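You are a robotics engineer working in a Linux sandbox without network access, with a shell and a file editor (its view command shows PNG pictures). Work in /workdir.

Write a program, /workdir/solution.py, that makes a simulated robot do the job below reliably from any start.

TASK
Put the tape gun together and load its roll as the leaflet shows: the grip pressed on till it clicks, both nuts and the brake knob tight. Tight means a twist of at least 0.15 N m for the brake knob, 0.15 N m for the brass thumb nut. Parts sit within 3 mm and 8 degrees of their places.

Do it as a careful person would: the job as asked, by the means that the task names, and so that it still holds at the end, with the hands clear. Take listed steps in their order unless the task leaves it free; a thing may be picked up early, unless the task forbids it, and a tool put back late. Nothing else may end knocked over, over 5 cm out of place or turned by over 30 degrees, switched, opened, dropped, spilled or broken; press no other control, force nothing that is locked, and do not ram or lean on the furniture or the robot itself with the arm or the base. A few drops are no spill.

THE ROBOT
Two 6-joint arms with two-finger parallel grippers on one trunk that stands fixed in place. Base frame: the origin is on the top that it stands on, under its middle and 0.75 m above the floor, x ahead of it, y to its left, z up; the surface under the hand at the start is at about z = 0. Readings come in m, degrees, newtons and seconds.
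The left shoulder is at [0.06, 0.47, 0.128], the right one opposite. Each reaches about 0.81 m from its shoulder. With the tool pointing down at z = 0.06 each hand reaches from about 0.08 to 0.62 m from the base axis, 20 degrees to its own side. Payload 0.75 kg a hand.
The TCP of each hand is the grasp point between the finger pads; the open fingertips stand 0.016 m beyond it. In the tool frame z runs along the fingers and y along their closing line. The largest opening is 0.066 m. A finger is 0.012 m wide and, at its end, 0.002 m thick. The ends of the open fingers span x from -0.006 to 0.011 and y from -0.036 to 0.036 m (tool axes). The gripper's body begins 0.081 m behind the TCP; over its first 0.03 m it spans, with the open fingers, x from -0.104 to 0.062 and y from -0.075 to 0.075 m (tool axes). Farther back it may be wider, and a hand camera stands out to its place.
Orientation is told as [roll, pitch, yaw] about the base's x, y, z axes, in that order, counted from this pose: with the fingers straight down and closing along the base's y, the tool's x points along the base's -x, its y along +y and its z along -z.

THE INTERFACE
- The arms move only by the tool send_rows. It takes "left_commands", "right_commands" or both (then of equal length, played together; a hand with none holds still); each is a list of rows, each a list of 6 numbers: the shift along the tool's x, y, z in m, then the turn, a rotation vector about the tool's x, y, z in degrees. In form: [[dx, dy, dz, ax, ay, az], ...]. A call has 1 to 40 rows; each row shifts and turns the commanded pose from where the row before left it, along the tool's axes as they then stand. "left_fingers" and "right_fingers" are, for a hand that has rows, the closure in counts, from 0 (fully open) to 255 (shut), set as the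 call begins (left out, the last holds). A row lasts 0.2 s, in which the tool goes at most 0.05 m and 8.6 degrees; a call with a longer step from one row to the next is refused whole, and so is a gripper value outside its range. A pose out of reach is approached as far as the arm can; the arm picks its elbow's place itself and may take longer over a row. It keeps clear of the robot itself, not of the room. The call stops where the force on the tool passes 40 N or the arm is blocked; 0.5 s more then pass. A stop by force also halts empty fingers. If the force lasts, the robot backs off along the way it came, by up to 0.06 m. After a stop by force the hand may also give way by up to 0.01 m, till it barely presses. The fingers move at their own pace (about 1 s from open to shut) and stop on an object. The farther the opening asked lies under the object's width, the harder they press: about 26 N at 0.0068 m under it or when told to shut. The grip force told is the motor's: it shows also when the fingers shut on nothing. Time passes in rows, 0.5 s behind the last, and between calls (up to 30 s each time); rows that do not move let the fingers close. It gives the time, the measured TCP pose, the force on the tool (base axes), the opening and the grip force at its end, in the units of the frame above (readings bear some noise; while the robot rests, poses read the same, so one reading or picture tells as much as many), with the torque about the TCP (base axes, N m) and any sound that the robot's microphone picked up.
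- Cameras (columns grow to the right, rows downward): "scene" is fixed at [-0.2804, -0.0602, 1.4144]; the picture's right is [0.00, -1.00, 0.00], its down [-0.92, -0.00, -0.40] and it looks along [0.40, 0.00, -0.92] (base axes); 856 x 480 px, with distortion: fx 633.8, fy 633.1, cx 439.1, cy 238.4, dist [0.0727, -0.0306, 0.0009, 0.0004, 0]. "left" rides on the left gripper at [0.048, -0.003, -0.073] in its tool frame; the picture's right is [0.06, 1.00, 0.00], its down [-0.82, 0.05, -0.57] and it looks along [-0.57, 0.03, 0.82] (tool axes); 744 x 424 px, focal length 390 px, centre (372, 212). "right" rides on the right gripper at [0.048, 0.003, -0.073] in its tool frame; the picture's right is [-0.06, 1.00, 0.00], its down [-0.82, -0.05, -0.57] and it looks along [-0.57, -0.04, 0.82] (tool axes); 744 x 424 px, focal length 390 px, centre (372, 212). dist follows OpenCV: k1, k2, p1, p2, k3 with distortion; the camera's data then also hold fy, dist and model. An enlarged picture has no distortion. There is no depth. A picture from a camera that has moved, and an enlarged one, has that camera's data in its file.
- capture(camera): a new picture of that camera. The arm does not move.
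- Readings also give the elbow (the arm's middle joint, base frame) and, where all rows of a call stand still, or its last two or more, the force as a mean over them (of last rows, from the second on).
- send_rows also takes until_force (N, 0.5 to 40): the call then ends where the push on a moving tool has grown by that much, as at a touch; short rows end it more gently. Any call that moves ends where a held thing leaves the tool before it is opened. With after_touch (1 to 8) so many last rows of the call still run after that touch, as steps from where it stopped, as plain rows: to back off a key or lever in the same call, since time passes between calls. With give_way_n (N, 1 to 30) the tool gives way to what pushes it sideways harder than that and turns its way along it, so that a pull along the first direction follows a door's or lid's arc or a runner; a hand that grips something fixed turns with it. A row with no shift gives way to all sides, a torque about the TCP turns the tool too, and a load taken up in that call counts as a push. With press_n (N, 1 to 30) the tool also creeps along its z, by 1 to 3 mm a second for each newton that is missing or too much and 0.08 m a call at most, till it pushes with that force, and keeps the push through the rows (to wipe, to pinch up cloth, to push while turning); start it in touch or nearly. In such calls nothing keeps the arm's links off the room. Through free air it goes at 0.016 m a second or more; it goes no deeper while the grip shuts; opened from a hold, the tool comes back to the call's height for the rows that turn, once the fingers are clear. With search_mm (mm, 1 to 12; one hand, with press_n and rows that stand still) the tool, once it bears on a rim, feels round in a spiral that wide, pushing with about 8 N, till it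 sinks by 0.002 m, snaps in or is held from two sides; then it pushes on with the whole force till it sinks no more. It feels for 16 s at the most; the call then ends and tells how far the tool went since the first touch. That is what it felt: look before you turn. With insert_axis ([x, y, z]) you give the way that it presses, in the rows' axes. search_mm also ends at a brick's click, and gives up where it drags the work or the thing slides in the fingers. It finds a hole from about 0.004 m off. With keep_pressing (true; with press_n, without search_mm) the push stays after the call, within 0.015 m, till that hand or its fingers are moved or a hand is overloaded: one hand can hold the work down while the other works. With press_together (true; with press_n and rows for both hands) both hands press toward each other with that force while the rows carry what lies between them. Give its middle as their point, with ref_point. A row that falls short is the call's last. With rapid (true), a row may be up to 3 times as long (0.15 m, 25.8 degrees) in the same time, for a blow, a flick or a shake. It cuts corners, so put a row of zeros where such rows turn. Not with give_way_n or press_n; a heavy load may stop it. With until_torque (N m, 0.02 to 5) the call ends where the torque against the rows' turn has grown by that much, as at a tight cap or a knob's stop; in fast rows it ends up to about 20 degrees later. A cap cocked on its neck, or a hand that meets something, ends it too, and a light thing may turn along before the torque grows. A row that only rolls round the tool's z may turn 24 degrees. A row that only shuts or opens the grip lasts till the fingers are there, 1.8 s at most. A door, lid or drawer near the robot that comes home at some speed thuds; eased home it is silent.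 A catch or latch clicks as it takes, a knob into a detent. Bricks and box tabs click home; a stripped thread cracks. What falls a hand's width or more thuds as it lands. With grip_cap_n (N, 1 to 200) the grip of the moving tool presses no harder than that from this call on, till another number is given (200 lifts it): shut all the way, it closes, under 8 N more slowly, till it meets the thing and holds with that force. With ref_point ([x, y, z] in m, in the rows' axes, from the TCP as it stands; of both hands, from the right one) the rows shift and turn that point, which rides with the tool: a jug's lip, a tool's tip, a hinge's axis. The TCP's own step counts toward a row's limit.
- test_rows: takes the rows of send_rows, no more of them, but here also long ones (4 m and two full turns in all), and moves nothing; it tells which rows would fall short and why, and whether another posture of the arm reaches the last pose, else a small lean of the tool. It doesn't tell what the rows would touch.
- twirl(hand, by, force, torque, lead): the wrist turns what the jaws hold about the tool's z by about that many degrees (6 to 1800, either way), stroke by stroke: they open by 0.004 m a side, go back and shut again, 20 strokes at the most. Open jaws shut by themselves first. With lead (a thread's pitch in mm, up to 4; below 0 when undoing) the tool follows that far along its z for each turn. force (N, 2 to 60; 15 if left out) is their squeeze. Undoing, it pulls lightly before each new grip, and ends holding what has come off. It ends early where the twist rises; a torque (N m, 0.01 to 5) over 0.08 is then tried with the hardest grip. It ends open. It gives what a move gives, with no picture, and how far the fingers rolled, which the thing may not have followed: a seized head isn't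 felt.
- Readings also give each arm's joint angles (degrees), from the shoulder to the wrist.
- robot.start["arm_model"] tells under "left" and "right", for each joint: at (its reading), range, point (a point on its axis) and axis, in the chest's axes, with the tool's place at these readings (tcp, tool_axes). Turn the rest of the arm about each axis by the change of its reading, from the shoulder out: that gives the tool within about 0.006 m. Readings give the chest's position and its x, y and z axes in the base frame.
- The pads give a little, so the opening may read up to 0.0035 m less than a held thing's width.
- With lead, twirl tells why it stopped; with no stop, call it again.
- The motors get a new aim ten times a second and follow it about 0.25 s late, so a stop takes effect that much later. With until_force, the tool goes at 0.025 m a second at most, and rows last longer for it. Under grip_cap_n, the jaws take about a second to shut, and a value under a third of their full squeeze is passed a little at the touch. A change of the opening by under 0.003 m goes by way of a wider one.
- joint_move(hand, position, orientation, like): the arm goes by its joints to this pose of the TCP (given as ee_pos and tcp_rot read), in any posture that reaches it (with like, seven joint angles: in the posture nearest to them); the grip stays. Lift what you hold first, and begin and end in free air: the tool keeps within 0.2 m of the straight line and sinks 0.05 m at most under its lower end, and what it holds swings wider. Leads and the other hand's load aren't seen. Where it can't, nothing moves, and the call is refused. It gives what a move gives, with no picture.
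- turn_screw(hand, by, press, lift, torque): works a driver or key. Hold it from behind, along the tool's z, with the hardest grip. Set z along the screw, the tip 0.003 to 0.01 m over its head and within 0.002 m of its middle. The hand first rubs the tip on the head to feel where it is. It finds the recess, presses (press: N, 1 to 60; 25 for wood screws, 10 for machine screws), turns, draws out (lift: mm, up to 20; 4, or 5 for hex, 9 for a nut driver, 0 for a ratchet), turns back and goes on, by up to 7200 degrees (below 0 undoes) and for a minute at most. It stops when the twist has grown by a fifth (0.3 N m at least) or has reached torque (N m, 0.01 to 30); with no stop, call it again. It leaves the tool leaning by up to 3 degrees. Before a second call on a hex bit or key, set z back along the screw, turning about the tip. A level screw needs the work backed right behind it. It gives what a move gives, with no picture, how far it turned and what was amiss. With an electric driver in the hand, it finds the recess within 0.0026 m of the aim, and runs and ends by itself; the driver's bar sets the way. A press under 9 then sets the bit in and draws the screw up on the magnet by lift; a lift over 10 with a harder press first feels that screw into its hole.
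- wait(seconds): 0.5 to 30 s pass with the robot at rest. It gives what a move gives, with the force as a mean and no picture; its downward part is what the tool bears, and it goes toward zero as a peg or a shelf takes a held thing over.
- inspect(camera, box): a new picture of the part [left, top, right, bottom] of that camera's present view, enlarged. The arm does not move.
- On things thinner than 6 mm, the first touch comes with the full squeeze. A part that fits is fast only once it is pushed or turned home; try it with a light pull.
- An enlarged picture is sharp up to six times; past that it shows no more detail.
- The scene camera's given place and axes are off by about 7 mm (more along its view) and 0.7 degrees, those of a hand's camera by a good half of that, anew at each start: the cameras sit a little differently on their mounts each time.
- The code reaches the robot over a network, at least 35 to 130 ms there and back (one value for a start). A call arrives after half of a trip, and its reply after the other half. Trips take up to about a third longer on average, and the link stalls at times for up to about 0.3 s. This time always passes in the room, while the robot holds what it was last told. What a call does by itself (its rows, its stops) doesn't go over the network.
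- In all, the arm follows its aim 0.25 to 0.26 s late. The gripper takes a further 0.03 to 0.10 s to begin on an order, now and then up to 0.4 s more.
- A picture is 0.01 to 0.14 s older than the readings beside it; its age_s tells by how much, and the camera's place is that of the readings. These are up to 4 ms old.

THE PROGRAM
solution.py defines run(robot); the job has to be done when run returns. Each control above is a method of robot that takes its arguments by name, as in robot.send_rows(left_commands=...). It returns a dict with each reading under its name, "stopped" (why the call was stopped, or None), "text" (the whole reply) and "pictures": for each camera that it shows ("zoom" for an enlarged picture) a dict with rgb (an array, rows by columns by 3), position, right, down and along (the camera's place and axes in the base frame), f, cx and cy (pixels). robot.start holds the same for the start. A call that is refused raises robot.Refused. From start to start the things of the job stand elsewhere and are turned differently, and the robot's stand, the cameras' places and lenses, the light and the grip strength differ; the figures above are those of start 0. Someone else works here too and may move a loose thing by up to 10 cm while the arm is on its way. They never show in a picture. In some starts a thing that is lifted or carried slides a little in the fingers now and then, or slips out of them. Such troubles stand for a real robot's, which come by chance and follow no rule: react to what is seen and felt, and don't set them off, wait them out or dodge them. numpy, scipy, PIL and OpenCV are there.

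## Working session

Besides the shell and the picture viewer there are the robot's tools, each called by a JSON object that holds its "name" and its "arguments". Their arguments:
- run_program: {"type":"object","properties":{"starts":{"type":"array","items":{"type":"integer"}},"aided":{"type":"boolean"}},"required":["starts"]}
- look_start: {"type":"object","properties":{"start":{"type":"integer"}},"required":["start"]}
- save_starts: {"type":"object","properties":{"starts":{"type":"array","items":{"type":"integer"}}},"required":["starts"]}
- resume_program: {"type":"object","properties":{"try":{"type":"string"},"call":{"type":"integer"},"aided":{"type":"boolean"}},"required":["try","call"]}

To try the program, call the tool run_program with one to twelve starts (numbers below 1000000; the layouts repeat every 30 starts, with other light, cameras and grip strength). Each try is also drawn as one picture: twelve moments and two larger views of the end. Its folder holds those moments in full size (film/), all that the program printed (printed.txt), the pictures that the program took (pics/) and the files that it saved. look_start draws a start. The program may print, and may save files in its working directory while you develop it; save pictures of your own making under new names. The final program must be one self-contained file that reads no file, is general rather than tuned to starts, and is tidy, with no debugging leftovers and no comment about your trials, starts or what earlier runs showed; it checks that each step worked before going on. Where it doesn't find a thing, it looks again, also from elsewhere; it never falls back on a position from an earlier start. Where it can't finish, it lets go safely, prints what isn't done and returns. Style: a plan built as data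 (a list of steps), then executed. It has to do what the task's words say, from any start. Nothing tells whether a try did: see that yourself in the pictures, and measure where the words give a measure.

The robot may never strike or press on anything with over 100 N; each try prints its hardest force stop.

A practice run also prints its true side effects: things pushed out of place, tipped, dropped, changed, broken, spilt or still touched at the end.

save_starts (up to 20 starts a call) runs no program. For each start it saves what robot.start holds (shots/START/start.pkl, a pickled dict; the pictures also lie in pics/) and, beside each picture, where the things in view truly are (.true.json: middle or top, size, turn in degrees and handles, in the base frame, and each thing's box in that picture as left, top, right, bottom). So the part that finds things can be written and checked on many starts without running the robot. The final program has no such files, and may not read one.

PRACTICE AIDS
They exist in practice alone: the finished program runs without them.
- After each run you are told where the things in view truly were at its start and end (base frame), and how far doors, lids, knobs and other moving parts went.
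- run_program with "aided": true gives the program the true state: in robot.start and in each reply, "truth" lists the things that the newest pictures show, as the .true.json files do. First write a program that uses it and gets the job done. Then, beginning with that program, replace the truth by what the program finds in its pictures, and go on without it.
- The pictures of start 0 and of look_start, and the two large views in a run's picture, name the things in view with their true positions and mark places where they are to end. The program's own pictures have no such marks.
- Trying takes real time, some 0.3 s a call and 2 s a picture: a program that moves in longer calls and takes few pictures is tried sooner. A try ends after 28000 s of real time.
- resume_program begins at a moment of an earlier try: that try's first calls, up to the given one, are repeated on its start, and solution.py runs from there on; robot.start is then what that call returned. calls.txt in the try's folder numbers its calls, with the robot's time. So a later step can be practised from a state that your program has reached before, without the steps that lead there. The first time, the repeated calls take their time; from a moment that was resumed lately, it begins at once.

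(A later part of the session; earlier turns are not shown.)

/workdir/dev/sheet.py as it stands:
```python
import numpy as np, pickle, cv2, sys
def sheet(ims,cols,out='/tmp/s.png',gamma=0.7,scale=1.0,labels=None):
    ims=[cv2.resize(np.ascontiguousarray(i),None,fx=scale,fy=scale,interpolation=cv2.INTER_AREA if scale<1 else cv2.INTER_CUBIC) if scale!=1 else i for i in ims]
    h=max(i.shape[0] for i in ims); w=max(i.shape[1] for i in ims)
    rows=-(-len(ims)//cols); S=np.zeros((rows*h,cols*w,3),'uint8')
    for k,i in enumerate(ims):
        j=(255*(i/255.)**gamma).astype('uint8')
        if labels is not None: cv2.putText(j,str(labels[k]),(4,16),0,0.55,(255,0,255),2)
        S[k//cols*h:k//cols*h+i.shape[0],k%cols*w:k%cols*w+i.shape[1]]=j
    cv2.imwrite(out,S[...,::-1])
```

View /tmp/s.png

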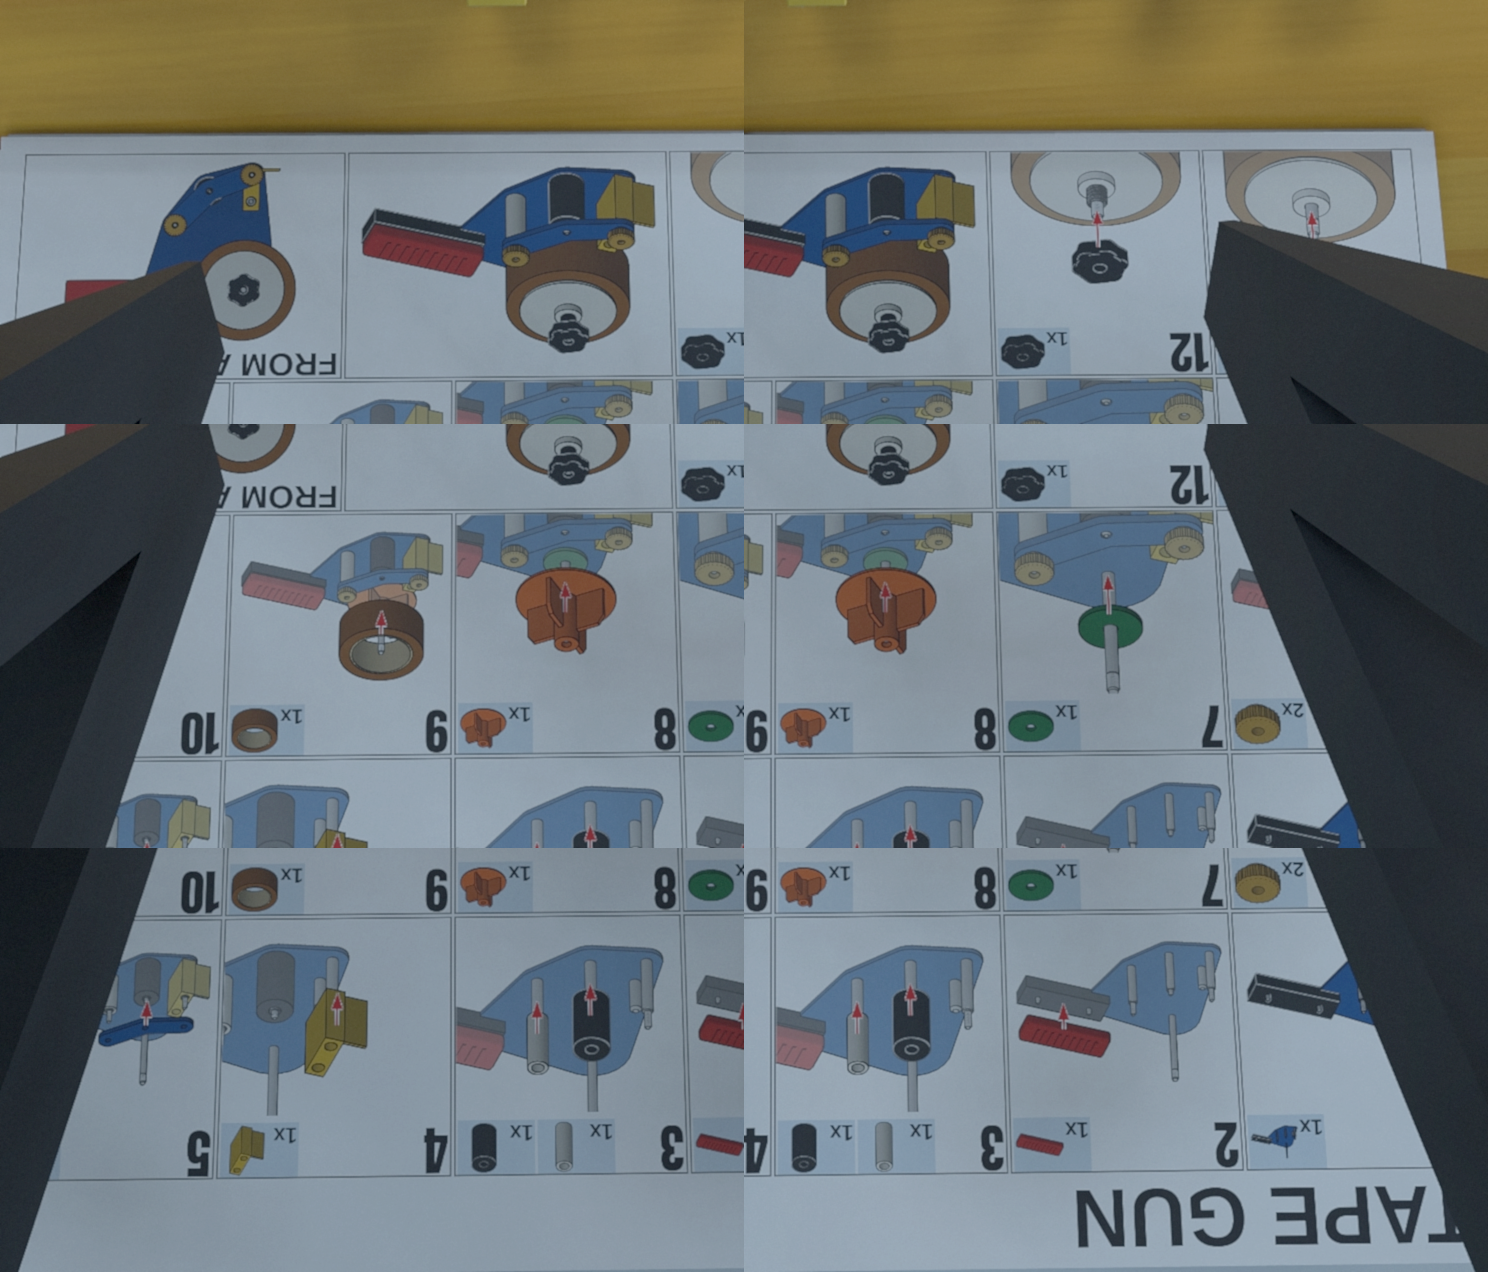

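View /tmp/s2.png

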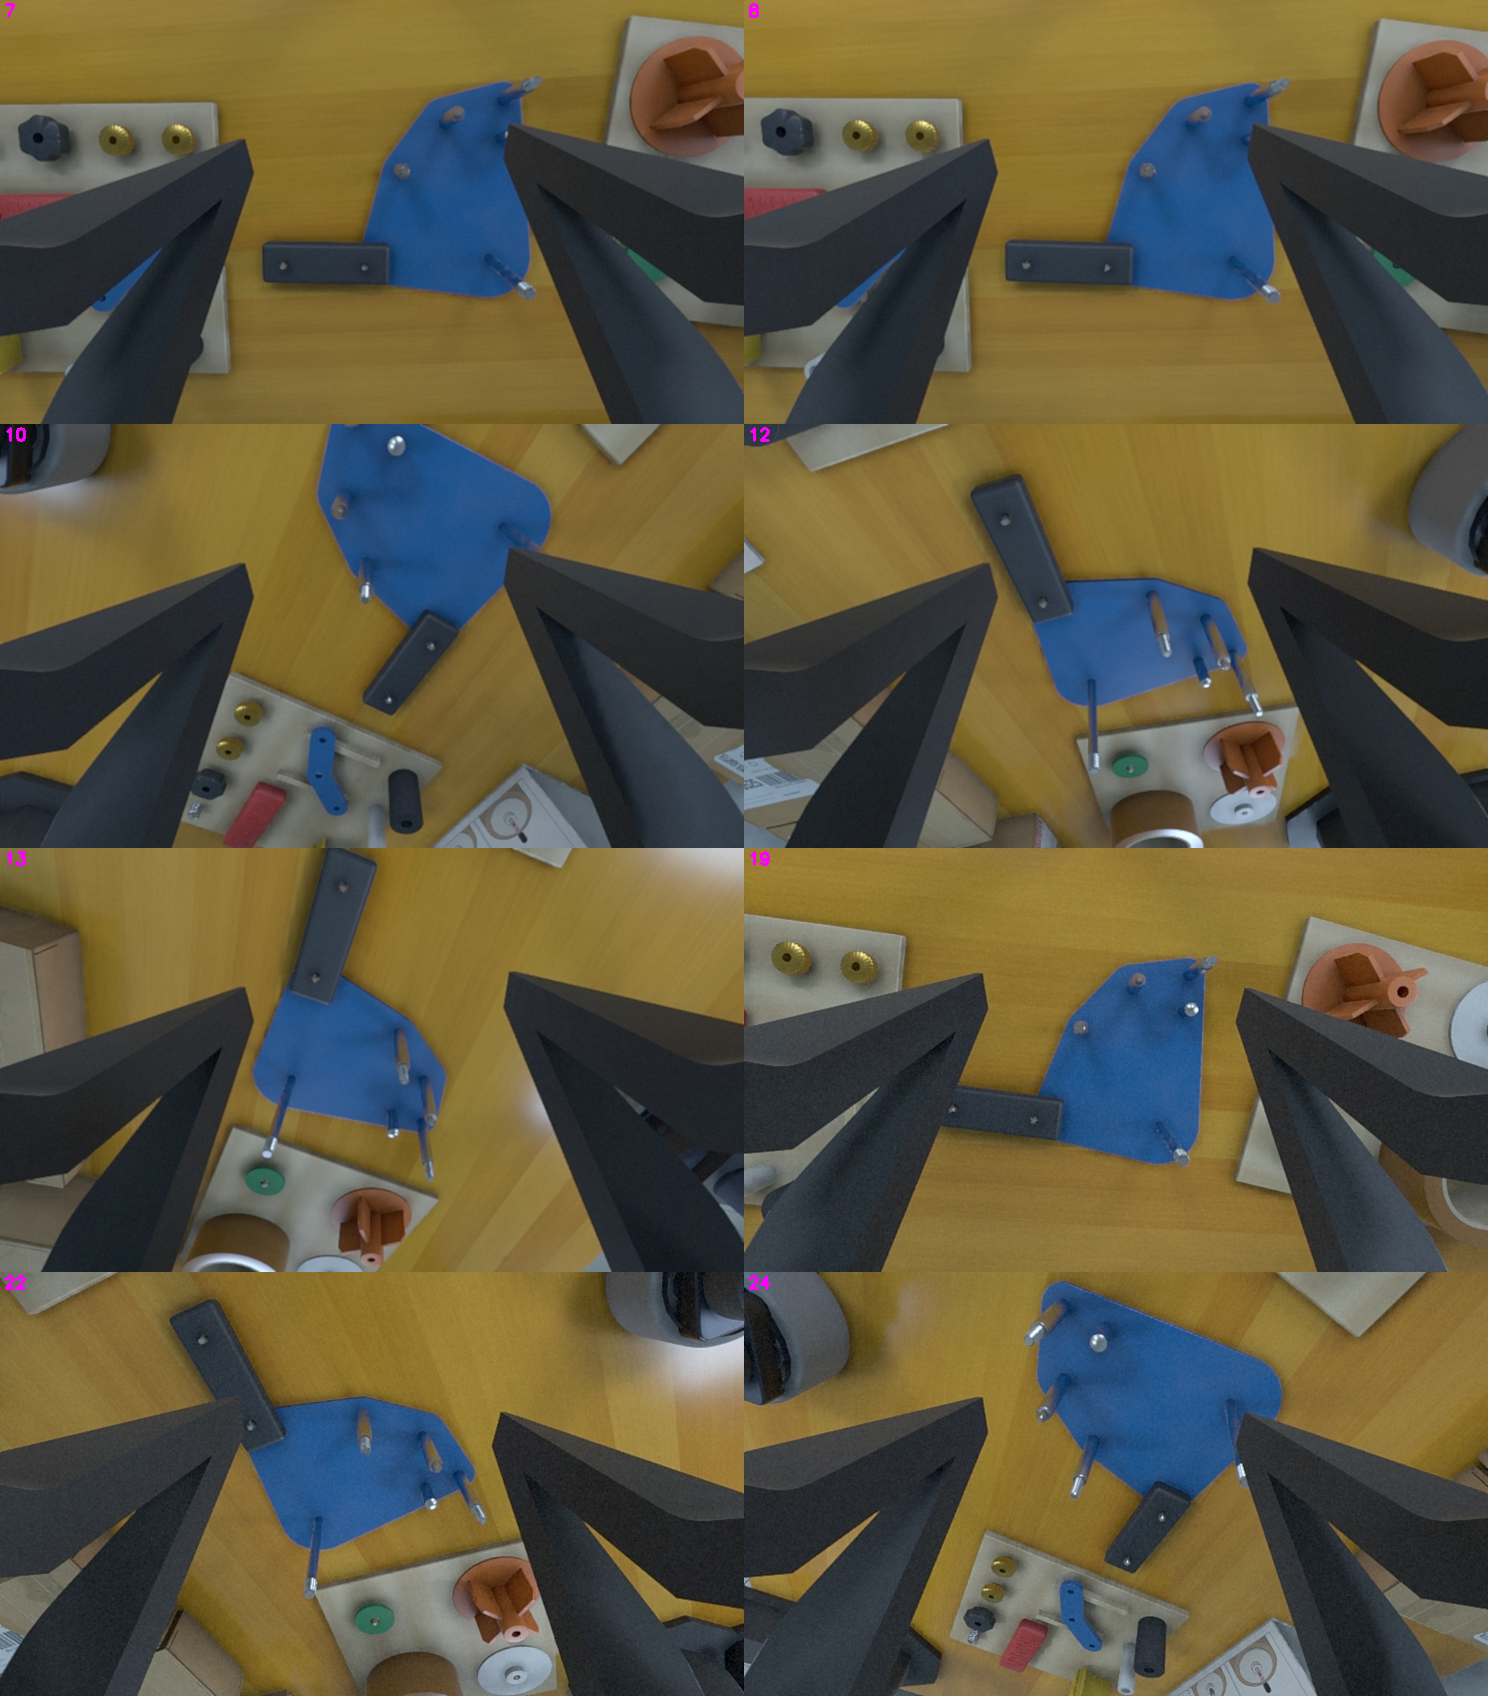

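```bash
cd /workdir; cat > /tmp/m.py <<'E'
import pickle, numpy as np
from scipy.spatial.transform import Rotation as Ro
np.set_printoptions(precision=4,suppress=True,linewidth=160)
for st in (0,4,9):
  s=pickle.load(open(f'shots/{st}/start.pkl','rb'))
  for h in ('left','right'):
    m=s['arm_model'][h]
    P=np.array(m['point']);A=np.array(m['axis']);q=np.array(m['at']);tcp=np.array(m['tcp']);T=np.array(m['tool_axes']).T
    for j in range(6,-1,-1):
        if j==2: continue
        R=Ro.from_rotvec(A[j]/np.linalg.norm(A[j])*np.radians(-q[j])).as_matrix()
        P[j+1:]=(P[j+1:]-P[j])@R.T+P[j];A[j+1:]=A[j+1:]@R.T;tcp=R@(tcp-P[j])+P[j];T=R@T
    if st==0: print(h);print(np.c_[P,A])
    print(tcp,T.ravel())
    p=s['pictures'][h]; Rt=Ro.from_euler('xyz',s[h+'_tcp_rot'],degrees=True).as_matrix()@np.diag([-1.,1,-1])
    print('cam',Rt.T@(p['position']-s[h+'_ee_pos']),Rt.T@p['right'],Rt.T@p['down'],Rt.T@p['along'],p['f'])
for st in range(30):
    s=pickle.load(open(f'shots/{st}/start.pkl','rb')); print([(p['f'],p['cx'],p['cy'],p.get('dist')) for c,p in s['pictures'].items() if c!='scene'],s['chest position']) if st%5==0 else 0
E
python3 /tmp/m.py
```

```text
left
[[ 0.06    0.47   -0.048   0.      0.     -1.    ]
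 [ 0.06    0.47    0.     -0.      1.      0.    ]
 [ 0.06    0.47    0.      0.      0.      0.    ]
 [ 0.1195  0.47    0.3    -0.      1.      0.    ]
 [ 0.1195  0.4701  0.5     0.0002 -0.     -1.    ]
 [ 0.1195  0.47    0.6    -0.0001  1.     -0.0001]
 [ 0.1195  0.47    0.7048  0.0002 -0.0001 -1.    ]]
[0.1193 0.47   0.7998] [ 1.      0.0006 -0.001  -0.0006  1.      0.0001  0.001  -0.0001  1.    ]
cam [ 0.0481 -0.0025 -0.0737] [ 0.0571  0.9984 -0.0011] [-0.8173  0.0461 -0.5744] [-0.5734  0.0337  0.8186] 390.2
right
[[ 0.06   -0.47   -0.048   0.      0.      1.    ]
 [ 0.06   -0.47    0.      0.0001  1.      0.    ]
 [ 0.06   -0.47    0.      0.      0.      0.    ]
 [ 0.1195 -0.47    0.3     0.0001  1.      0.    ]
 [ 0.1195 -0.47    0.5    -0.0001  0.      1.    ]
 [ 0.1194 -0.47    0.6     0.0001  0.9999 -0.    ]
 [ 0.1194 -0.4699  0.7049 -0.0001  0.0001  1.    ]]
[ 0.1193 -0.4699  0.7999] [ 1.     -0.0007 -0.0009  0.0007  1.      0.0001  0.0009 -0.0001  1.    ]
cam [ 0.0473  0.0032 -0.0727] [-0.062   0.9981  0.0006] [-0.817  -0.0504 -0.5744] [-0.5733 -0.0362  0.8186] 390.2
[0.1196 0.47   0.7998] [ 1.      0.0008 -0.0007 -0.0008  1.     -0.      0.0008  0.      1.    ]
cam [ 0.0476 -0.0033 -0.074 ] [ 0.0611  0.9982 -0.0016] [-0.8173  0.0491 -0.5741] [-0.573   0.0365  0.8188] 390.2
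[ 0.1194 -0.47    0.7998] [ 1.     -0.0006 -0.0008  0.0006  1.      0.      0.0008 -0.      1.    ]
cam [ 0.0479  0.0022 -0.0732] [-0.0586  0.9983 -0.0018] [-0.8168 -0.0489 -0.5748] [-0.5738 -0.0322  0.8184] 390.2
[0.1194 0.47   0.8   ] [ 1.      0.0007 -0.0008 -0.0007  1.     -0.0001  0.0008  0.0001  1.    ]
cam [ 0.0471 -0.0032 -0.0737] [ 0.0602  0.9982 -0.0004] [-0.8161  0.049  -0.5758] [-0.5747  0.0351  0.8176] 390.2
[ 0.1195 -0.47    0.7997] [ 1.     -0.0008 -0.0009  0.0007  1.     -0.      0.0009  0.      1.    ]
cam [ 0.0478  0.0022 -0.0728] [-0.0601  0.9982  0.0003] [-0.8167 -0.0489 -0.575 ] [-0.5738 -0.0348  0.8182] 390.2
[(390.2, 372.0, 212.0, None), (390.2, 372.0, 212.0, None)] [0.0001, -0.0001, 0.128]
[(390.2, 372.0, 212.0, None), (390.2, 372.0, 212.0, None)] [-0.0001, 0.0, 0.1281]
[(390.2, 372.0, 212.0, None), (390.2, 372.0, 212.0, None)] [-0.0002, 0.0001, 0.1282]
[(390.2, 372.0, 212.0, None), (390.2, 372.0, 212.0, None)] [-0.0, 0.0, 0.1281]
[(390.2, 372.0, 212.0, None), (390.2, 372.0, 212.0, None)] [-0.0001, -0.0001, 0.128]
[(390.2, 372.0, 212.0, None), (390.2, 372.0, 212.0, None)] [0.0, -0.0001, 0.1281]
```

```bash
cd /workdir; cat > dev/exbase.py <<'E'
import numpy as np, time, os, pickle
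from scipy.spatial.transform import Rotation as Ro
np.set_printoptions(precision=4,suppress=True,linewidth=200)
R0=np.diag([-1.,1,-1])
def rpy(r,p,y): return Ro.from_euler('xyz',[r,p,y],degrees=True).as_matrix()@R0
def pose(r,h): return np.array(r[h+'_ee_pos']), rpy(*r[h+'_tcp_rot'])
def Rz(a): c,s=np.cos(a),np.sin(a); return np.array([[c,-s,0],[s,c,0],[0,0,1.]])
def Ry(a): c,s=np.cos(a),np.sin(a); return np.array([[c,0,s],[0,1.,0],[-s,0,c]])
SH={'left':np.array([.06,.47,.128]),'right':np.array([.06,-.47,.128])}
SG={'left':np.array([-1,1,1,-1,1,-1.]),'right':np.ones(6)}
def joints(r,h): return np.radians(np.array(r[h+'_joint angles'])[[0,1,3,4,5,6]])*SG[h]
def fk(h,q):
    R=Rz(q[0])@Ry(q[1]); p=SH[h]+R@[.0595,0,.3]; R=R@Ry(q[2]); p=p+R@[0,0,.3]
    R=R@Rz(q[3])@Ry(q[4])@Rz(q[5]); return p+R@[0,0,.2],R
def ik(h,p,R):
    w=p-R@[0,0,.2]-SH[h]; a=np.hypot(.0595,.3); o=np.arctan2(.0595,.3); d=np.linalg.norm(w)
    c=(d*d-a*a-.09)/(2*a*.3)
    if c>np.cos(np.radians(8)): return None
    e=np.arccos(c); q0=np.arctan2(w[1],w[0])
    q1=np.arctan2(np.hypot(w[0],w[1]),w[2])-np.arctan2(.3*np.sin(e),a+.3*np.cos(e))-o
    M=(Rz(q0)@Ry(q1+e+o)).T@R
    q=np.array([q0,q1,e+o,np.arctan2(M[1,2],M[0,2]),np.arccos(M[2,2]),np.arctan2(M[2,1],-M[2,0])])
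    if q[4]>np.radians(123) or abs(q[5])>np.radians(168) or q[1]>np.radians(68): return None
    return q
LOG=[]
class Rig:
    def __init__(s,robot):
        s.robot=robot; s.r=robot.start
        s.cmd={h:pose(s.r,h) for h in ('left','right')}
    def rows(s,h,p,R,v=0.035,w=7):
        p0,Ra=s.cmd[h]; rv=Ro.from_matrix(Ra.T@R).as_rotvec()
        n=int(max(1,np.ceil(np.linalg.norm(p-p0)/v),np.ceil(np.degrees(np.linalg.norm(rv))/w)))
        out=[]
        for i in range(n):
            Ri=Ra@Ro.from_rotvec(rv*i/n).as_matrix()
            out.append([float(x) for x in np.r_[Ri.T@(p-p0)/n,np.degrees(rv/n)]])
        s.cmd[h]=(np.array(p,float),R)
        return out
    def send(s,h,rows,**k):
        for i in range(0,len(rows),40):
            s.r=s.robot.send_rows(**{h+'_commands':rows[i:i+40]},**k)
        if s.r['stopped']: print('stopped',s.r['stopped'])
        return s.r
    def go(s,h,p,R,quiet=True,**k):
        p=np.array(p,float); p0,Ra=s.cmd[h]; rv=Ro.from_matrix(Ra.T@R).as_rotvec()
        if any(ik(h,p0+(p-p0)*t,Ra@Ro.from_rotvec(rv*t).as_matrix()) is None for t in np.linspace(.1,1,10)):
            print('unreachable',h,p); return None
        r=s.send(h,s.rows(h,p,R)+[[0]*6]*2,**k)
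        if np.linalg.norm(p-r[h+'_ee_pos'])>0.015: print('resync',p,r[h+'_ee_pos']); s.cmd[h]=pose(r,h)
        if not quiet: print(h,np.round(p,3),'->',r[h+'_ee_pos'],r[h+'_tcp_rot'],r[h+'_joint angles'])
        return r
    def shot(s,cam,tag,box=None):
        r=s.robot.capture(camera=cam) if box is None else s.robot.inspect(camera=cam,box=[int(b) for b in box])
        pic=list(r['pictures'].values())[0]
        LOG.append(dict(tag=tag,cam=cam,pic=pic,read={k:v for k,v in s.r.items() if k not in('pictures','text','truth')},cmd=dict(s.cmd),truth=r.get('truth')))
    def look(s,h,target,dist,pitch,yaw,roll=0):
        R=rpy(roll,pitch,yaw)
        c=np.array(target)-dist*(R@np.array([-.57,0,.82]))
        return s.go(h,c-R@np.array([.048,0,-.073]),R)
    def save(s): pickle.dump(LOG,open('log.pkl','wb'))
E
cat dev/exbase.py - > solution.py <<'E'
def run(robot):
    g=Rig(robot)
    T={t['name']:np.array(t['centre']) for t in robot.start['truth']}
    F=T['tape gun frame'].copy(); F[2]=0.0
    g.go('left',[0.22,0.36,0.25],rpy(0,0,-30))
    g.go('right',[0.22,-0.36,0.25],rpy(0,0,30))
    sc=robot.start['pictures']['scene']
    def px(P):
        d=P-sc['position']; return np.array([sc['cx']+sc['f']*(d@sc['right'])/(d@sc['along']),sc['cy']+sc['f']*(d@sc['down'])/(d@sc['along'])])
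    c=px(F); g.shot('scene','top',[c[0]-100,c[1]-60,c[0]+100,c[1]+60])
    for h,sg in (('right',1),('left',-1)):
        for y,p,d in [(0,0,.25),(0,0,.21),(0,20,.24),(30,0,.22),(30,15,.2),(60,0,.22),(60,25,.25),(60,-15,.25),(90,0,.22),(90,0,.25),(120,0,.22),(120,15,.22),(90,0,.22),(60,0,.22),(30,0,.22),(0,0,.21),(-30,0,.21),(-60,0,.21)]:
            if g.look(h,F+[0,0,0.02],d,p,sg*y): g.shot(h,'frame')
        g.look(h,F+[0,0,0.02],.25,0,0)
        if h=='right':
            B=np.array([.285,-.26,.01])
            for y,p,d in [(0,0,.3),(0,25,.3),(45,0,.3),(90,0,.3),(90,25,.3),(135,0,.3)]:
                if g.look(h,B,d,p,y): g.shot(h,'board')
            for n,ys in [('red grip shell',(90,45,0)),('blue side bar',(0,45,90)),('white guide roller',(90,30)),('yellow tape wiper',(0,45,90,135)),('brake knob',(90,30)),('brass thumb nut',(30,90))]:
                for y in ys:
                    if g.look(h,T[n],.16,5,y): g.shot(h,n)
            g.go('right',[0.22,-0.36,0.25],rpy(0,0,30))
        else:
            B=np.array([.27,.28,.01])
            for y,p,d in [(0,0,.3),(0,25,.3),(45,0,.3),(90,0,.3),(90,25,.3),(135,0,.3)]:
                if g.look(h,B,d,p,-y): g.shot(h,'reel')
            for n,ys in [('green brake washer',(90,0)),('orange roll hub',(0,45,90)),('brown tape roll',(90,30)),('white retaining disc',(30,90))]:
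                for y in ys:
                    if g.look(h,T[n],.18,5,-y): g.shot(h,n)
    g.go('left',[0.22,0.36,0.25],rpy(0,0,-30))
    for f in (0,60,120,180,255):
        g.r=robot.send_rows(left_commands=[[0]*6]*6,right_commands=[[0]*6]*6,left_fingers=f,right_fingers=f)
        print(f,g.r['left_gripper_width'],g.r['right_gripper_width'],g.r['left_finger_force'])
        g.shot('left','fingers');g.shot('right','fingers')
    g.save()
E
```

```text
(no output)
```

{"name": "run_program", "arguments": {"starts": [17,24,9], "aided": true}}

```text
start 17: the program ran to its end; ended at 190 s after 164 calls; force stops 0; side effects: none; picture: runs/007_start17/film.png
truly, at the start (base frame, m): tape gun frame middle [0.248, 0.004, 0.048], turned -86.0 degrees; green brake washer middle [0.329, 0.203, 0.018], turned -94.0 degrees; orange roll hub middle [0.205, 0.222, 0.035], turned -94.0 degrees; brown tape roll middle [0.325, 0.329, 0.032], turned -94.0 degrees; white retaining disc middle [0.209, 0.352, 0.013], turned -94.0 degrees; brake spring middle [0.194, -0.333, 0.014], turned -92.0 degrees; black press roller middle [0.372, -0.19, 0.034], turned -92.0 degrees; white guide roller middle [0.37, -0.245, 0.034], turned -92.0 degrees; yellow tape wiper middle [0.359, -0.334, 0.034], turned -92.0 degrees; blue side bar middle [0.297, -0.207, 0.019], turned -92.0 degrees; brake knob middle [0.194, -0.28, 0.016], turned -92.0 degrees; brass thumb nut middle [0.2, -0.174, 0.015], turned -92.0 degrees; brass thumb nut middle [0.198, -0.224, 0.015], turned -92.0 degrees; red grip shell middle [0.254, -0.313, 0.016], turned -92.0 degrees; tape gun leaflet middle [0.561, -0.294, 0.133], turned -94.0 degrees; roller board middle [0.281, -0.262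, 0.011], turned -92.0 degrees
truly, at the end (base frame, m): tape gun frame middle [0.248, 0.004, 0.048], turned -86.0 degrees; green brake washer middle [0.329, 0.203, 0.018], turned -94.0 degrees; orange roll hub middle [0.205, 0.222, 0.035], turned -94.0 degrees; brown tape roll middle [0.325, 0.329, 0.032], turned -94.0 degrees; white retaining disc middle [0.209, 0.352, 0.013], turned -94.0 degrees; brake spring middle [0.194, -0.333, 0.014], turned -92.0 degrees; black press roller middle [0.372, -0.19, 0.034], turned -92.0 degrees; white guide roller middle [0.37, -0.245, 0.034], turned -92.0 degrees; yellow tape wiper middle [0.359, -0.334, 0.034], turned -92.0 degrees; blue side bar middle [0.297, -0.207, 0.019], turned -92.0 degrees; brake knob middle [0.194, -0.28, 0.016], turned -92.0 degrees; brass thumb nut middle [0.2, -0.174, 0.015], turned -92.0 degrees; brass thumb nut middle [0.198, -0.224, 0.015], turned -92.0 degrees; red grip shell middle [0.254, -0.313, 0.016], turned -92.0 degrees; reel board middle [0.27, 0.282, 0.012], turned -94.0 degrees; roller board middle [0.281, -0.262, 0.011], turned -92.0 degrees
truly, parts that move: small flat box lid turns from 0 (shut) to 170 (open) degrees: -0 at the start, -0 to -0 on the way, -0 at the end
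unreachable right [ 0.2331 -0.0219  0.1796]
resync [0.1535 0.004  0.152 ] [0.1564, 0.0058, 0.1368]
unreachable left [0.2331 0.0299 0.1796]
0 0.066 0.066 0.1
60 0.05 0.05 0.1
120 0.035 0.035 0.1
180 0.019 0.019 0.1
255 0.0 0.0 25.7

start 24: the program ran to its end; ended at 178 s after 162 calls; force stops 0; side effects: none; picture: runs/007_start24/film.png
truly, at the start (base frame, m): tape gun frame middle [0.297, 0.02, 0.048], turned -100.0 degrees; green brake washer middle [0.325, 0.208, 0.018], turned -93.0 degrees; orange roll hub middle [0.201, 0.224, 0.035], turned -93.0 degrees; brown tape roll middle [0.318, 0.334, 0.032], turned -93.0 degrees; white retaining disc middle [0.201, 0.354, 0.013], turned -93.0 degrees; brake spring middle [0.2, -0.336, 0.014], turned -91.0 degrees; black press roller middle [0.375, -0.189, 0.034], turned -91.0 degrees; white guide roller middle [0.374, -0.244, 0.034], turned -91.0 degrees; yellow tape wiper middle [0.365, -0.333, 0.034], turned -91.0 degrees; blue side bar middle [0.301, -0.208, 0.019], turned -91.0 degrees; brake knob middle [0.199, -0.283, 0.016], turned -91.0 degrees; brass thumb nut middle [0.203, -0.176, 0.015], turned -91.0 degrees; brass thumb nut middle [0.202, -0.226, 0.015], turned -91.0 degrees; red grip shell middle [0.259, -0.314, 0.016], turned -91.0 degrees; roller board middle [0.286, -0.262, 0.011], turned -91.0 degrees; gashed adapter box lid middle [0.586, 0.049, 0.048], turned to -0.0 degrees (shut 0.0, open 170.0)
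truly, at the end (base frame, m): tape gun frame middle [0.297, 0.02, 0.048], turned -100.0 degrees; green brake washer middle [0.325, 0.208, 0.018], turned -93.0 degrees; orange roll hub middle [0.201, 0.224, 0.035], turned -93.0 degrees; brown tape roll middle [0.318, 0.334, 0.032], turned -93.0 degrees; white retaining disc middle [0.201, 0.354, 0.013], turned -93.0 degrees; brake spring middle [0.2, -0.336, 0.014], turned -91.0 degrees; black press roller middle [0.375, -0.189, 0.034], turned -91.0 degrees; white guide roller middle [0.374, -0.244, 0.034], turned -91.0 degrees; yellow tape wiper middle [0.365, -0.333, 0.034], turned -91.0 degrees; blue side bar middle [0.301, -0.208, 0.019], turned -91.0 degrees; brake knob middle [0.199, -0.283, 0.016], turned -91.0 degrees; brass thumb nut middle [0.203, -0.176, 0.015], turned -91.0 degrees; brass thumb nut middle [0.202, -0.226, 0.015], turned -91.0 degrees; red grip shell middle [0.259, -0.314, 0.016], turned -91.0 degrees; reel board middle [0.264, 0.286, 0.012], turned -93.0 degrees; roller board middle [0.286, -0.262, 0.011], turned -91.0 degrees
truly, parts that move: gashed adapter box lid turns from 0 (shut) to 170 (open) degrees: -0 at the start, -0 to -0 on the way, -0 at the end
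unreachable right [ 0.2821 -0.0059  0.1796]
unreachable right [0.2611 0.0821 0.1192]
resync [0.2025 0.02   0.152 ] [0.2038, 0.0216, 0.1357]
unreachable left [0.2821 0.0459 0.1796]
0 0.066 0.066 0.0
60 0.05 0.05 0.2
120 0.035 0.035 0.0
180 0.019 0.019 0.0
255 0.0 0.0 26.1

start 9: the program ran to its end; ended at 179 s after 162 calls; force stops 0; side effects: none; picture: runs/007_start9/film.png
truly, at the start (base frame, m): tape gun frame middle [0.283, 0.013, 0.048], turned -94.0 degrees; green brake washer middle [0.389, 0.204, 0.018], turned -90.0 degrees; orange roll hub middle [0.264, 0.215, 0.035], turned -90.0 degrees; brown tape roll middle [0.377, 0.329, 0.032], turned -90.0 degrees; white retaining disc middle [0.259, 0.345, 0.013], turned -90.0 degrees; brake spring middle [0.179, -0.342, 0.014], turned -87.0 degrees; black press roller middle [0.345, -0.184, 0.034], turned -87.0 degrees; white guide roller middle [0.347, -0.239, 0.034], turned -87.0 degrees; yellow tape wiper middle [0.343, -0.329, 0.034], turned -87.0 degrees; blue side bar middle [0.272, -0.208, 0.019], turned -87.0 degrees; brake knob middle [0.174, -0.289, 0.016], turned -87.0 degrees; brass thumb nut middle [0.172, -0.182, 0.015], turned -87.0 degrees; brass thumb nut middle [0.174, -0.232, 0.015], turned -87.0 degrees; red grip shell middle [0.237, -0.316, 0.016], turned -87.0 degrees; roller board middle [0.26, -0.263, 0.011], turned -87.0 degrees; reel board middle [0.324, 0.279, 0.012], turned -90.0 degrees
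truly, at the end (base frame, m): tape gun frame middle [0.283, 0.013, 0.048], turned -94.0 degrees; green brake washer middle [0.389, 0.204, 0.018], turned -90.0 degrees; orange roll hub middle [0.264, 0.215, 0.035], turned -90.0 degrees; brown tape roll middle [0.377, 0.329, 0.032], turned -90.0 degrees; white retaining disc middle [0.259, 0.345, 0.013], turned -90.0 degrees; brake spring middle [0.179, -0.342, 0.014], turned -87.0 degrees; black press roller middle [0.345, -0.184, 0.034], turned -87.0 degrees; white guide roller middle [0.347, -0.239, 0.034], turned -87.0 degrees; yellow tape wiper middle [0.343, -0.329, 0.034], turned -87.0 degrees; blue side bar middle [0.272, -0.208, 0.019], turned -87.0 degrees; brake knob middle [0.174, -0.289, 0.016], turned -87.0 degrees; brass thumb nut middle [0.172, -0.182, 0.015], turned -87.0 degrees; brass thumb nut middle [0.174, -0.232, 0.015], turned -87.0 degrees; red grip shell middle [0.237, -0.316, 0.016], turned -87.0 degrees; roller board middle [0.26, -0.263, 0.011], turned -87.0 degrees; packing tape roll middle [0.304, 0.514, 0.024], turned -90.0 degrees
truly, parts that move: long box lid turns from 0 (shut) to 170 (open) degrees: -0 at the start, -0 to -0 on the way, -0 at the end; flat adapter box lid turns from 0 (shut) to 170 (open) degrees: -0 at the start, -0 to -0 on the way, -0 at the end; small flat box lid turns from 0 (shut) to 170 (open) degrees: -0 at the start, -0 to -0 on the way, -0 at the end
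unreachable right [ 0.2681 -0.0129  0.1796]
unreachable right [0.2471 0.0751 0.1192]
resync [0.1885 0.013  0.152 ] [0.192, 0.0133, 0.1358]
unreachable left [0.2681 0.0389 0.1796]
0 0.0659 0.0659 0.0
60 0.05 0.05 0.0
120 0.0349 0.0349 0.1
180 0.0191 0.0191 0.1
255 0.0 0.0 26.1
```

```bash
cd /workdir; ls -l --time-style=full-iso runs/007*/log.pkl runs/007*/solution.py; cat > /tmp/m.py <<'E'
import sys; sys.path.insert(0,'dev')
from sheet import *
L=pickle.load(open('runs/007_start17/log.pkl','rb'))
print([(i,l['tag'][:9]) for i,l in enumerate(L)])
ids=[0]+[i for i,l in enumerate(L) if l['tag'] in('red grip shell','blue side bar','yellow tape wiper','brake knob')][:9]+[i for i,l in enumerate(L) if l['tag'] in('brake knob',)]
sheet([L[i]['pic']['rgb'][:424,:744] for i in ids],3,'/tmp/s.png',labels=ids,scale=0.85)
E
python3 /tmp/m.py
```

```text
-rw-r--r-- 1 agent agent 78213205 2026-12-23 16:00:34.312555596 +0000 runs/007_start17/log.pkl
-rw-r--r-- 1 agent agent     5556 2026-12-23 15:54:56.468909710 +0000 runs/007_start17/solution.py
-rw-r--r-- 1 agent agent 77262938 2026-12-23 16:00:17.008554866 +0000 runs/007_start24/log.pkl
-rw-r--r-- 1 agent agent     5556 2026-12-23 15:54:56.195750045 +0000 runs/007_start24/solution.py
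-rw-r--r-- 1 agent agent 77263266 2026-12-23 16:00:13.308554710 +0000 runs/007_start9/log.pkl
-rw-r--r-- 1 agent agent     5556 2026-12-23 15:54:56.912796408 +0000 runs/007_start9/solution.py
[(0, 'top'), (1, 'frame'), (2, 'frame'), (3, 'frame'), (4, 'frame'), (5, 'frame'), (6, 'frame'), (7, 'frame'), (8, 'frame'), (9, 'frame'), (10, 'frame'), (11, 'frame'), (12, 'frame'), (13, 'frame'), (14, 'frame'), (15, 'frame'), (16, 'frame'), (17, 'frame'), (18, 'board'), (19, 'board'), (20, 'board'), (21, 'board'), (22, 'board'), (23, 'board'), (24, 'red grip '), (25, 'red grip '), (26, 'red grip '), (27, 'blue side'), (28, 'blue side'), (29, 'blue side'), (30, 'white gui'), (31, 'white gui'), (32, 'yellow ta'), (33, 'yellow ta'), (34, 'yellow ta'), (35, 'yellow ta'), (36, 'brake kno'), (37, 'brake kno'), (38, 'brass thu'), (39, 'brass thu'), (40, 'frame'), (41, 'frame'), (42, 'frame'), (43, 'frame'), (44, 'frame'), (45, 'frame'), (46, 'frame'), (47, 'frame'), (48, 'frame'), (49, 'frame'), (50, 'frame'), (51, 'frame'), (52, 'frame'), (53, 'frame'), (54, 'frame'), (55, 'frame'), (56, 'frame'), (57, 'reel'), (58, 'reel'), (59, 'reel'), (60, 'reel'), (61, 'reel'), (62, 'reel'), (63, 'green bra'), (64, 'green bra'), (65, 'orange ro'), (66, 'orange ro'), (67, 'orange ro'), (68, 'brown tap'), (69, 'brown tap'), (70, 'white ret'), (71, 'white ret'), (72, 'fingers'), (73, 'fingers'), (74, 'fingers'), (75, 'fingers'), (76, 'fingers'), (77, 'fingers'), (78, 'fingers'), (79, 'fingers'), (80, 'fingers'), (81, 'fingers')]
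```

View /tmp/s.png

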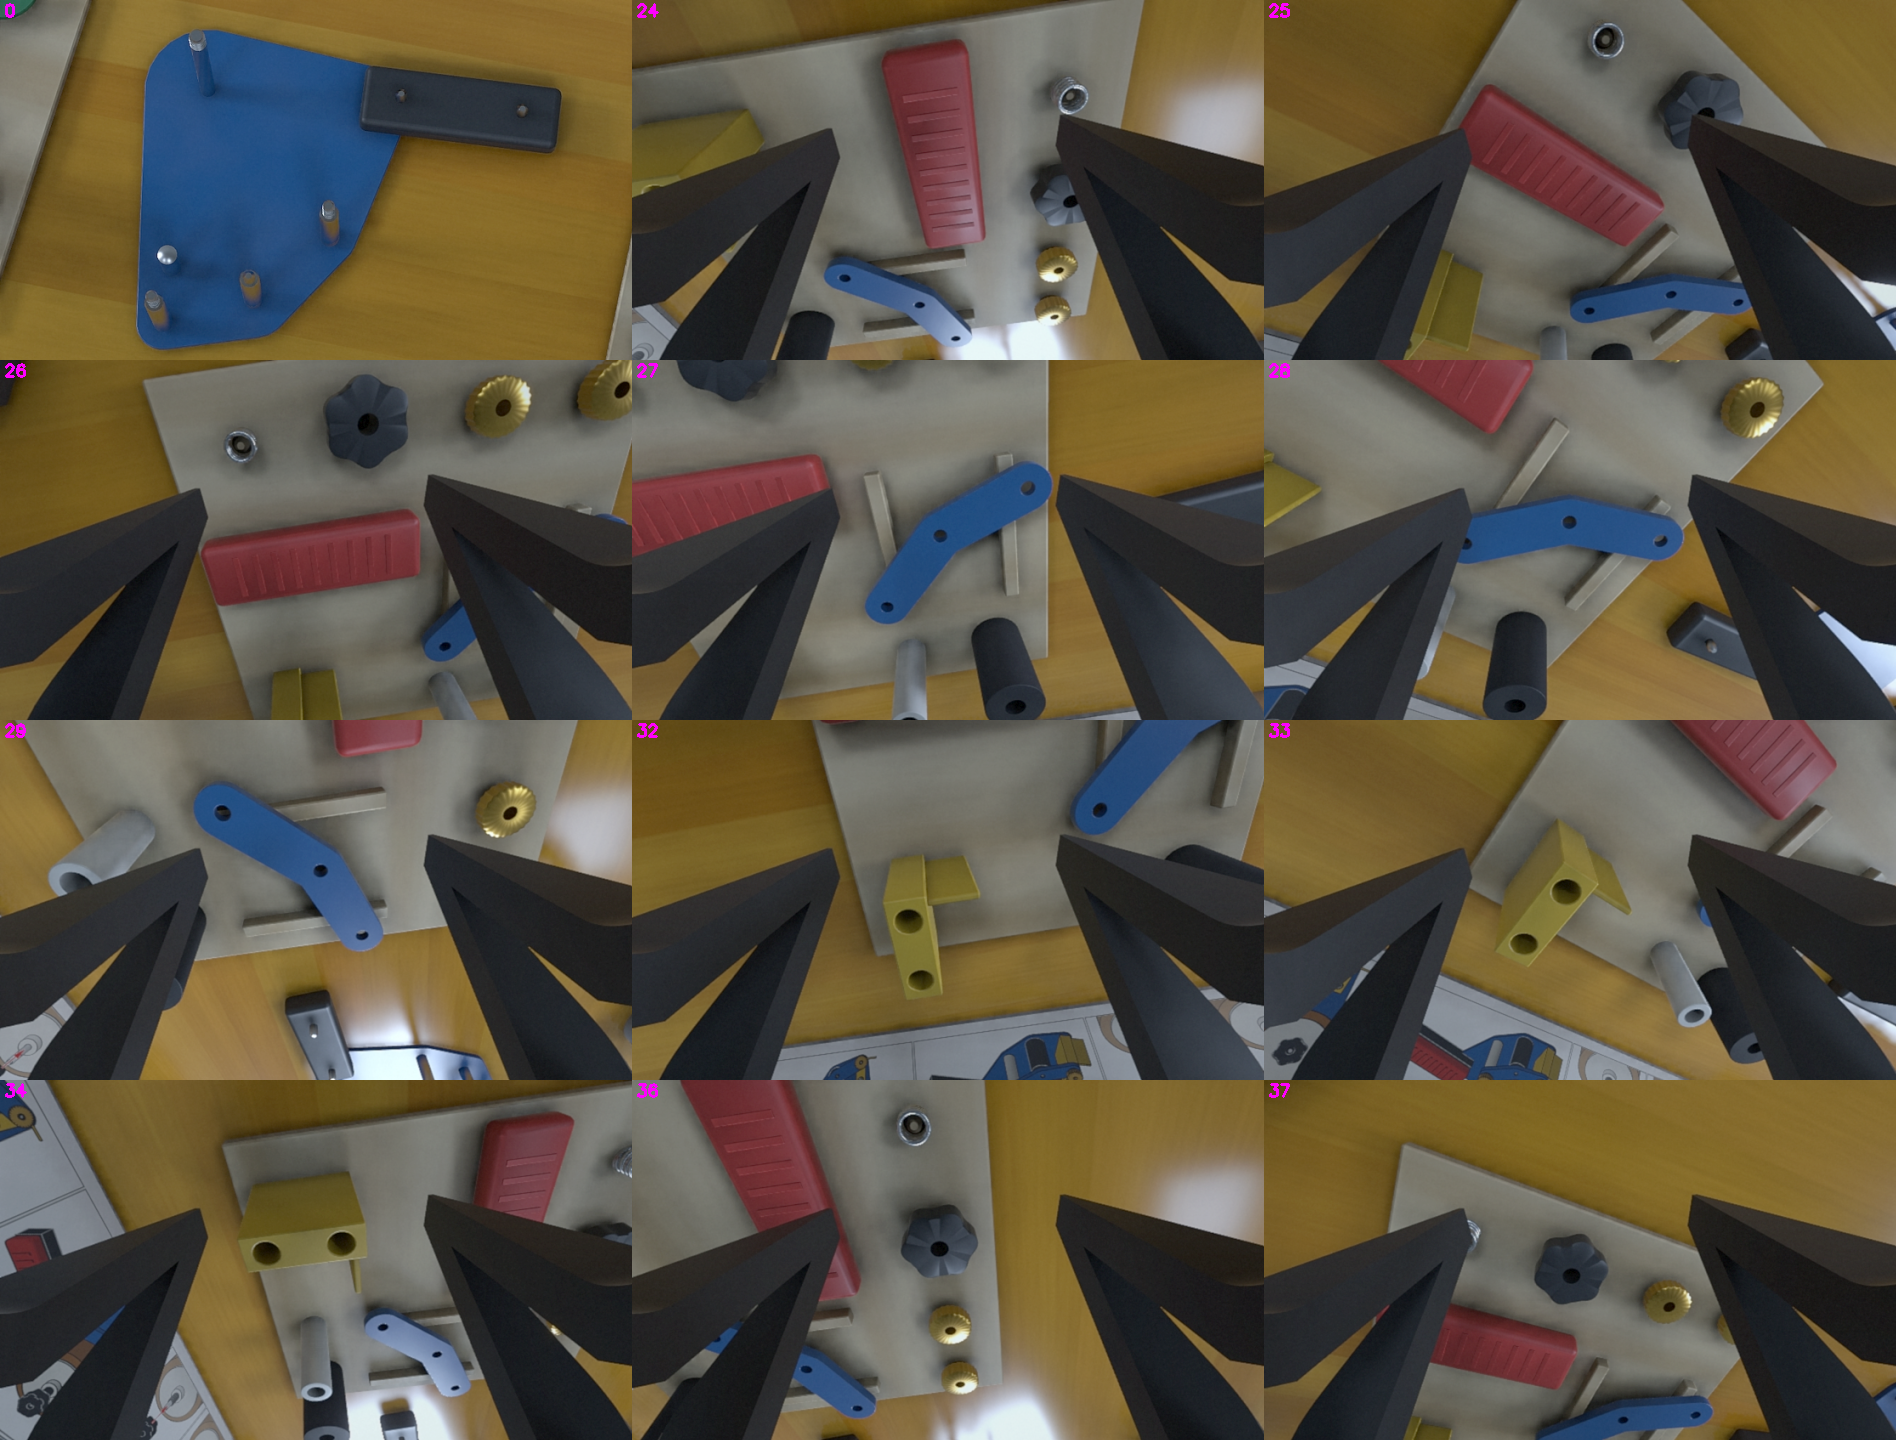

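```bash
cd /workdir; cat > /tmp/m.py <<'E'
import sys; sys.path.insert(0,'dev')
from sheet import *
L=pickle.load(open('runs/007_start17/log.pkl','rb'))
ids=[58,63,65,66,68,70,77,80,81]
sheet([L[i]['pic']['rgb'][:424,:744] for i in ids],3,'/tmp/s.png',labels=ids,scale=0.85)
E
python3 /tmp/m.py
```

```text
(no output)
```

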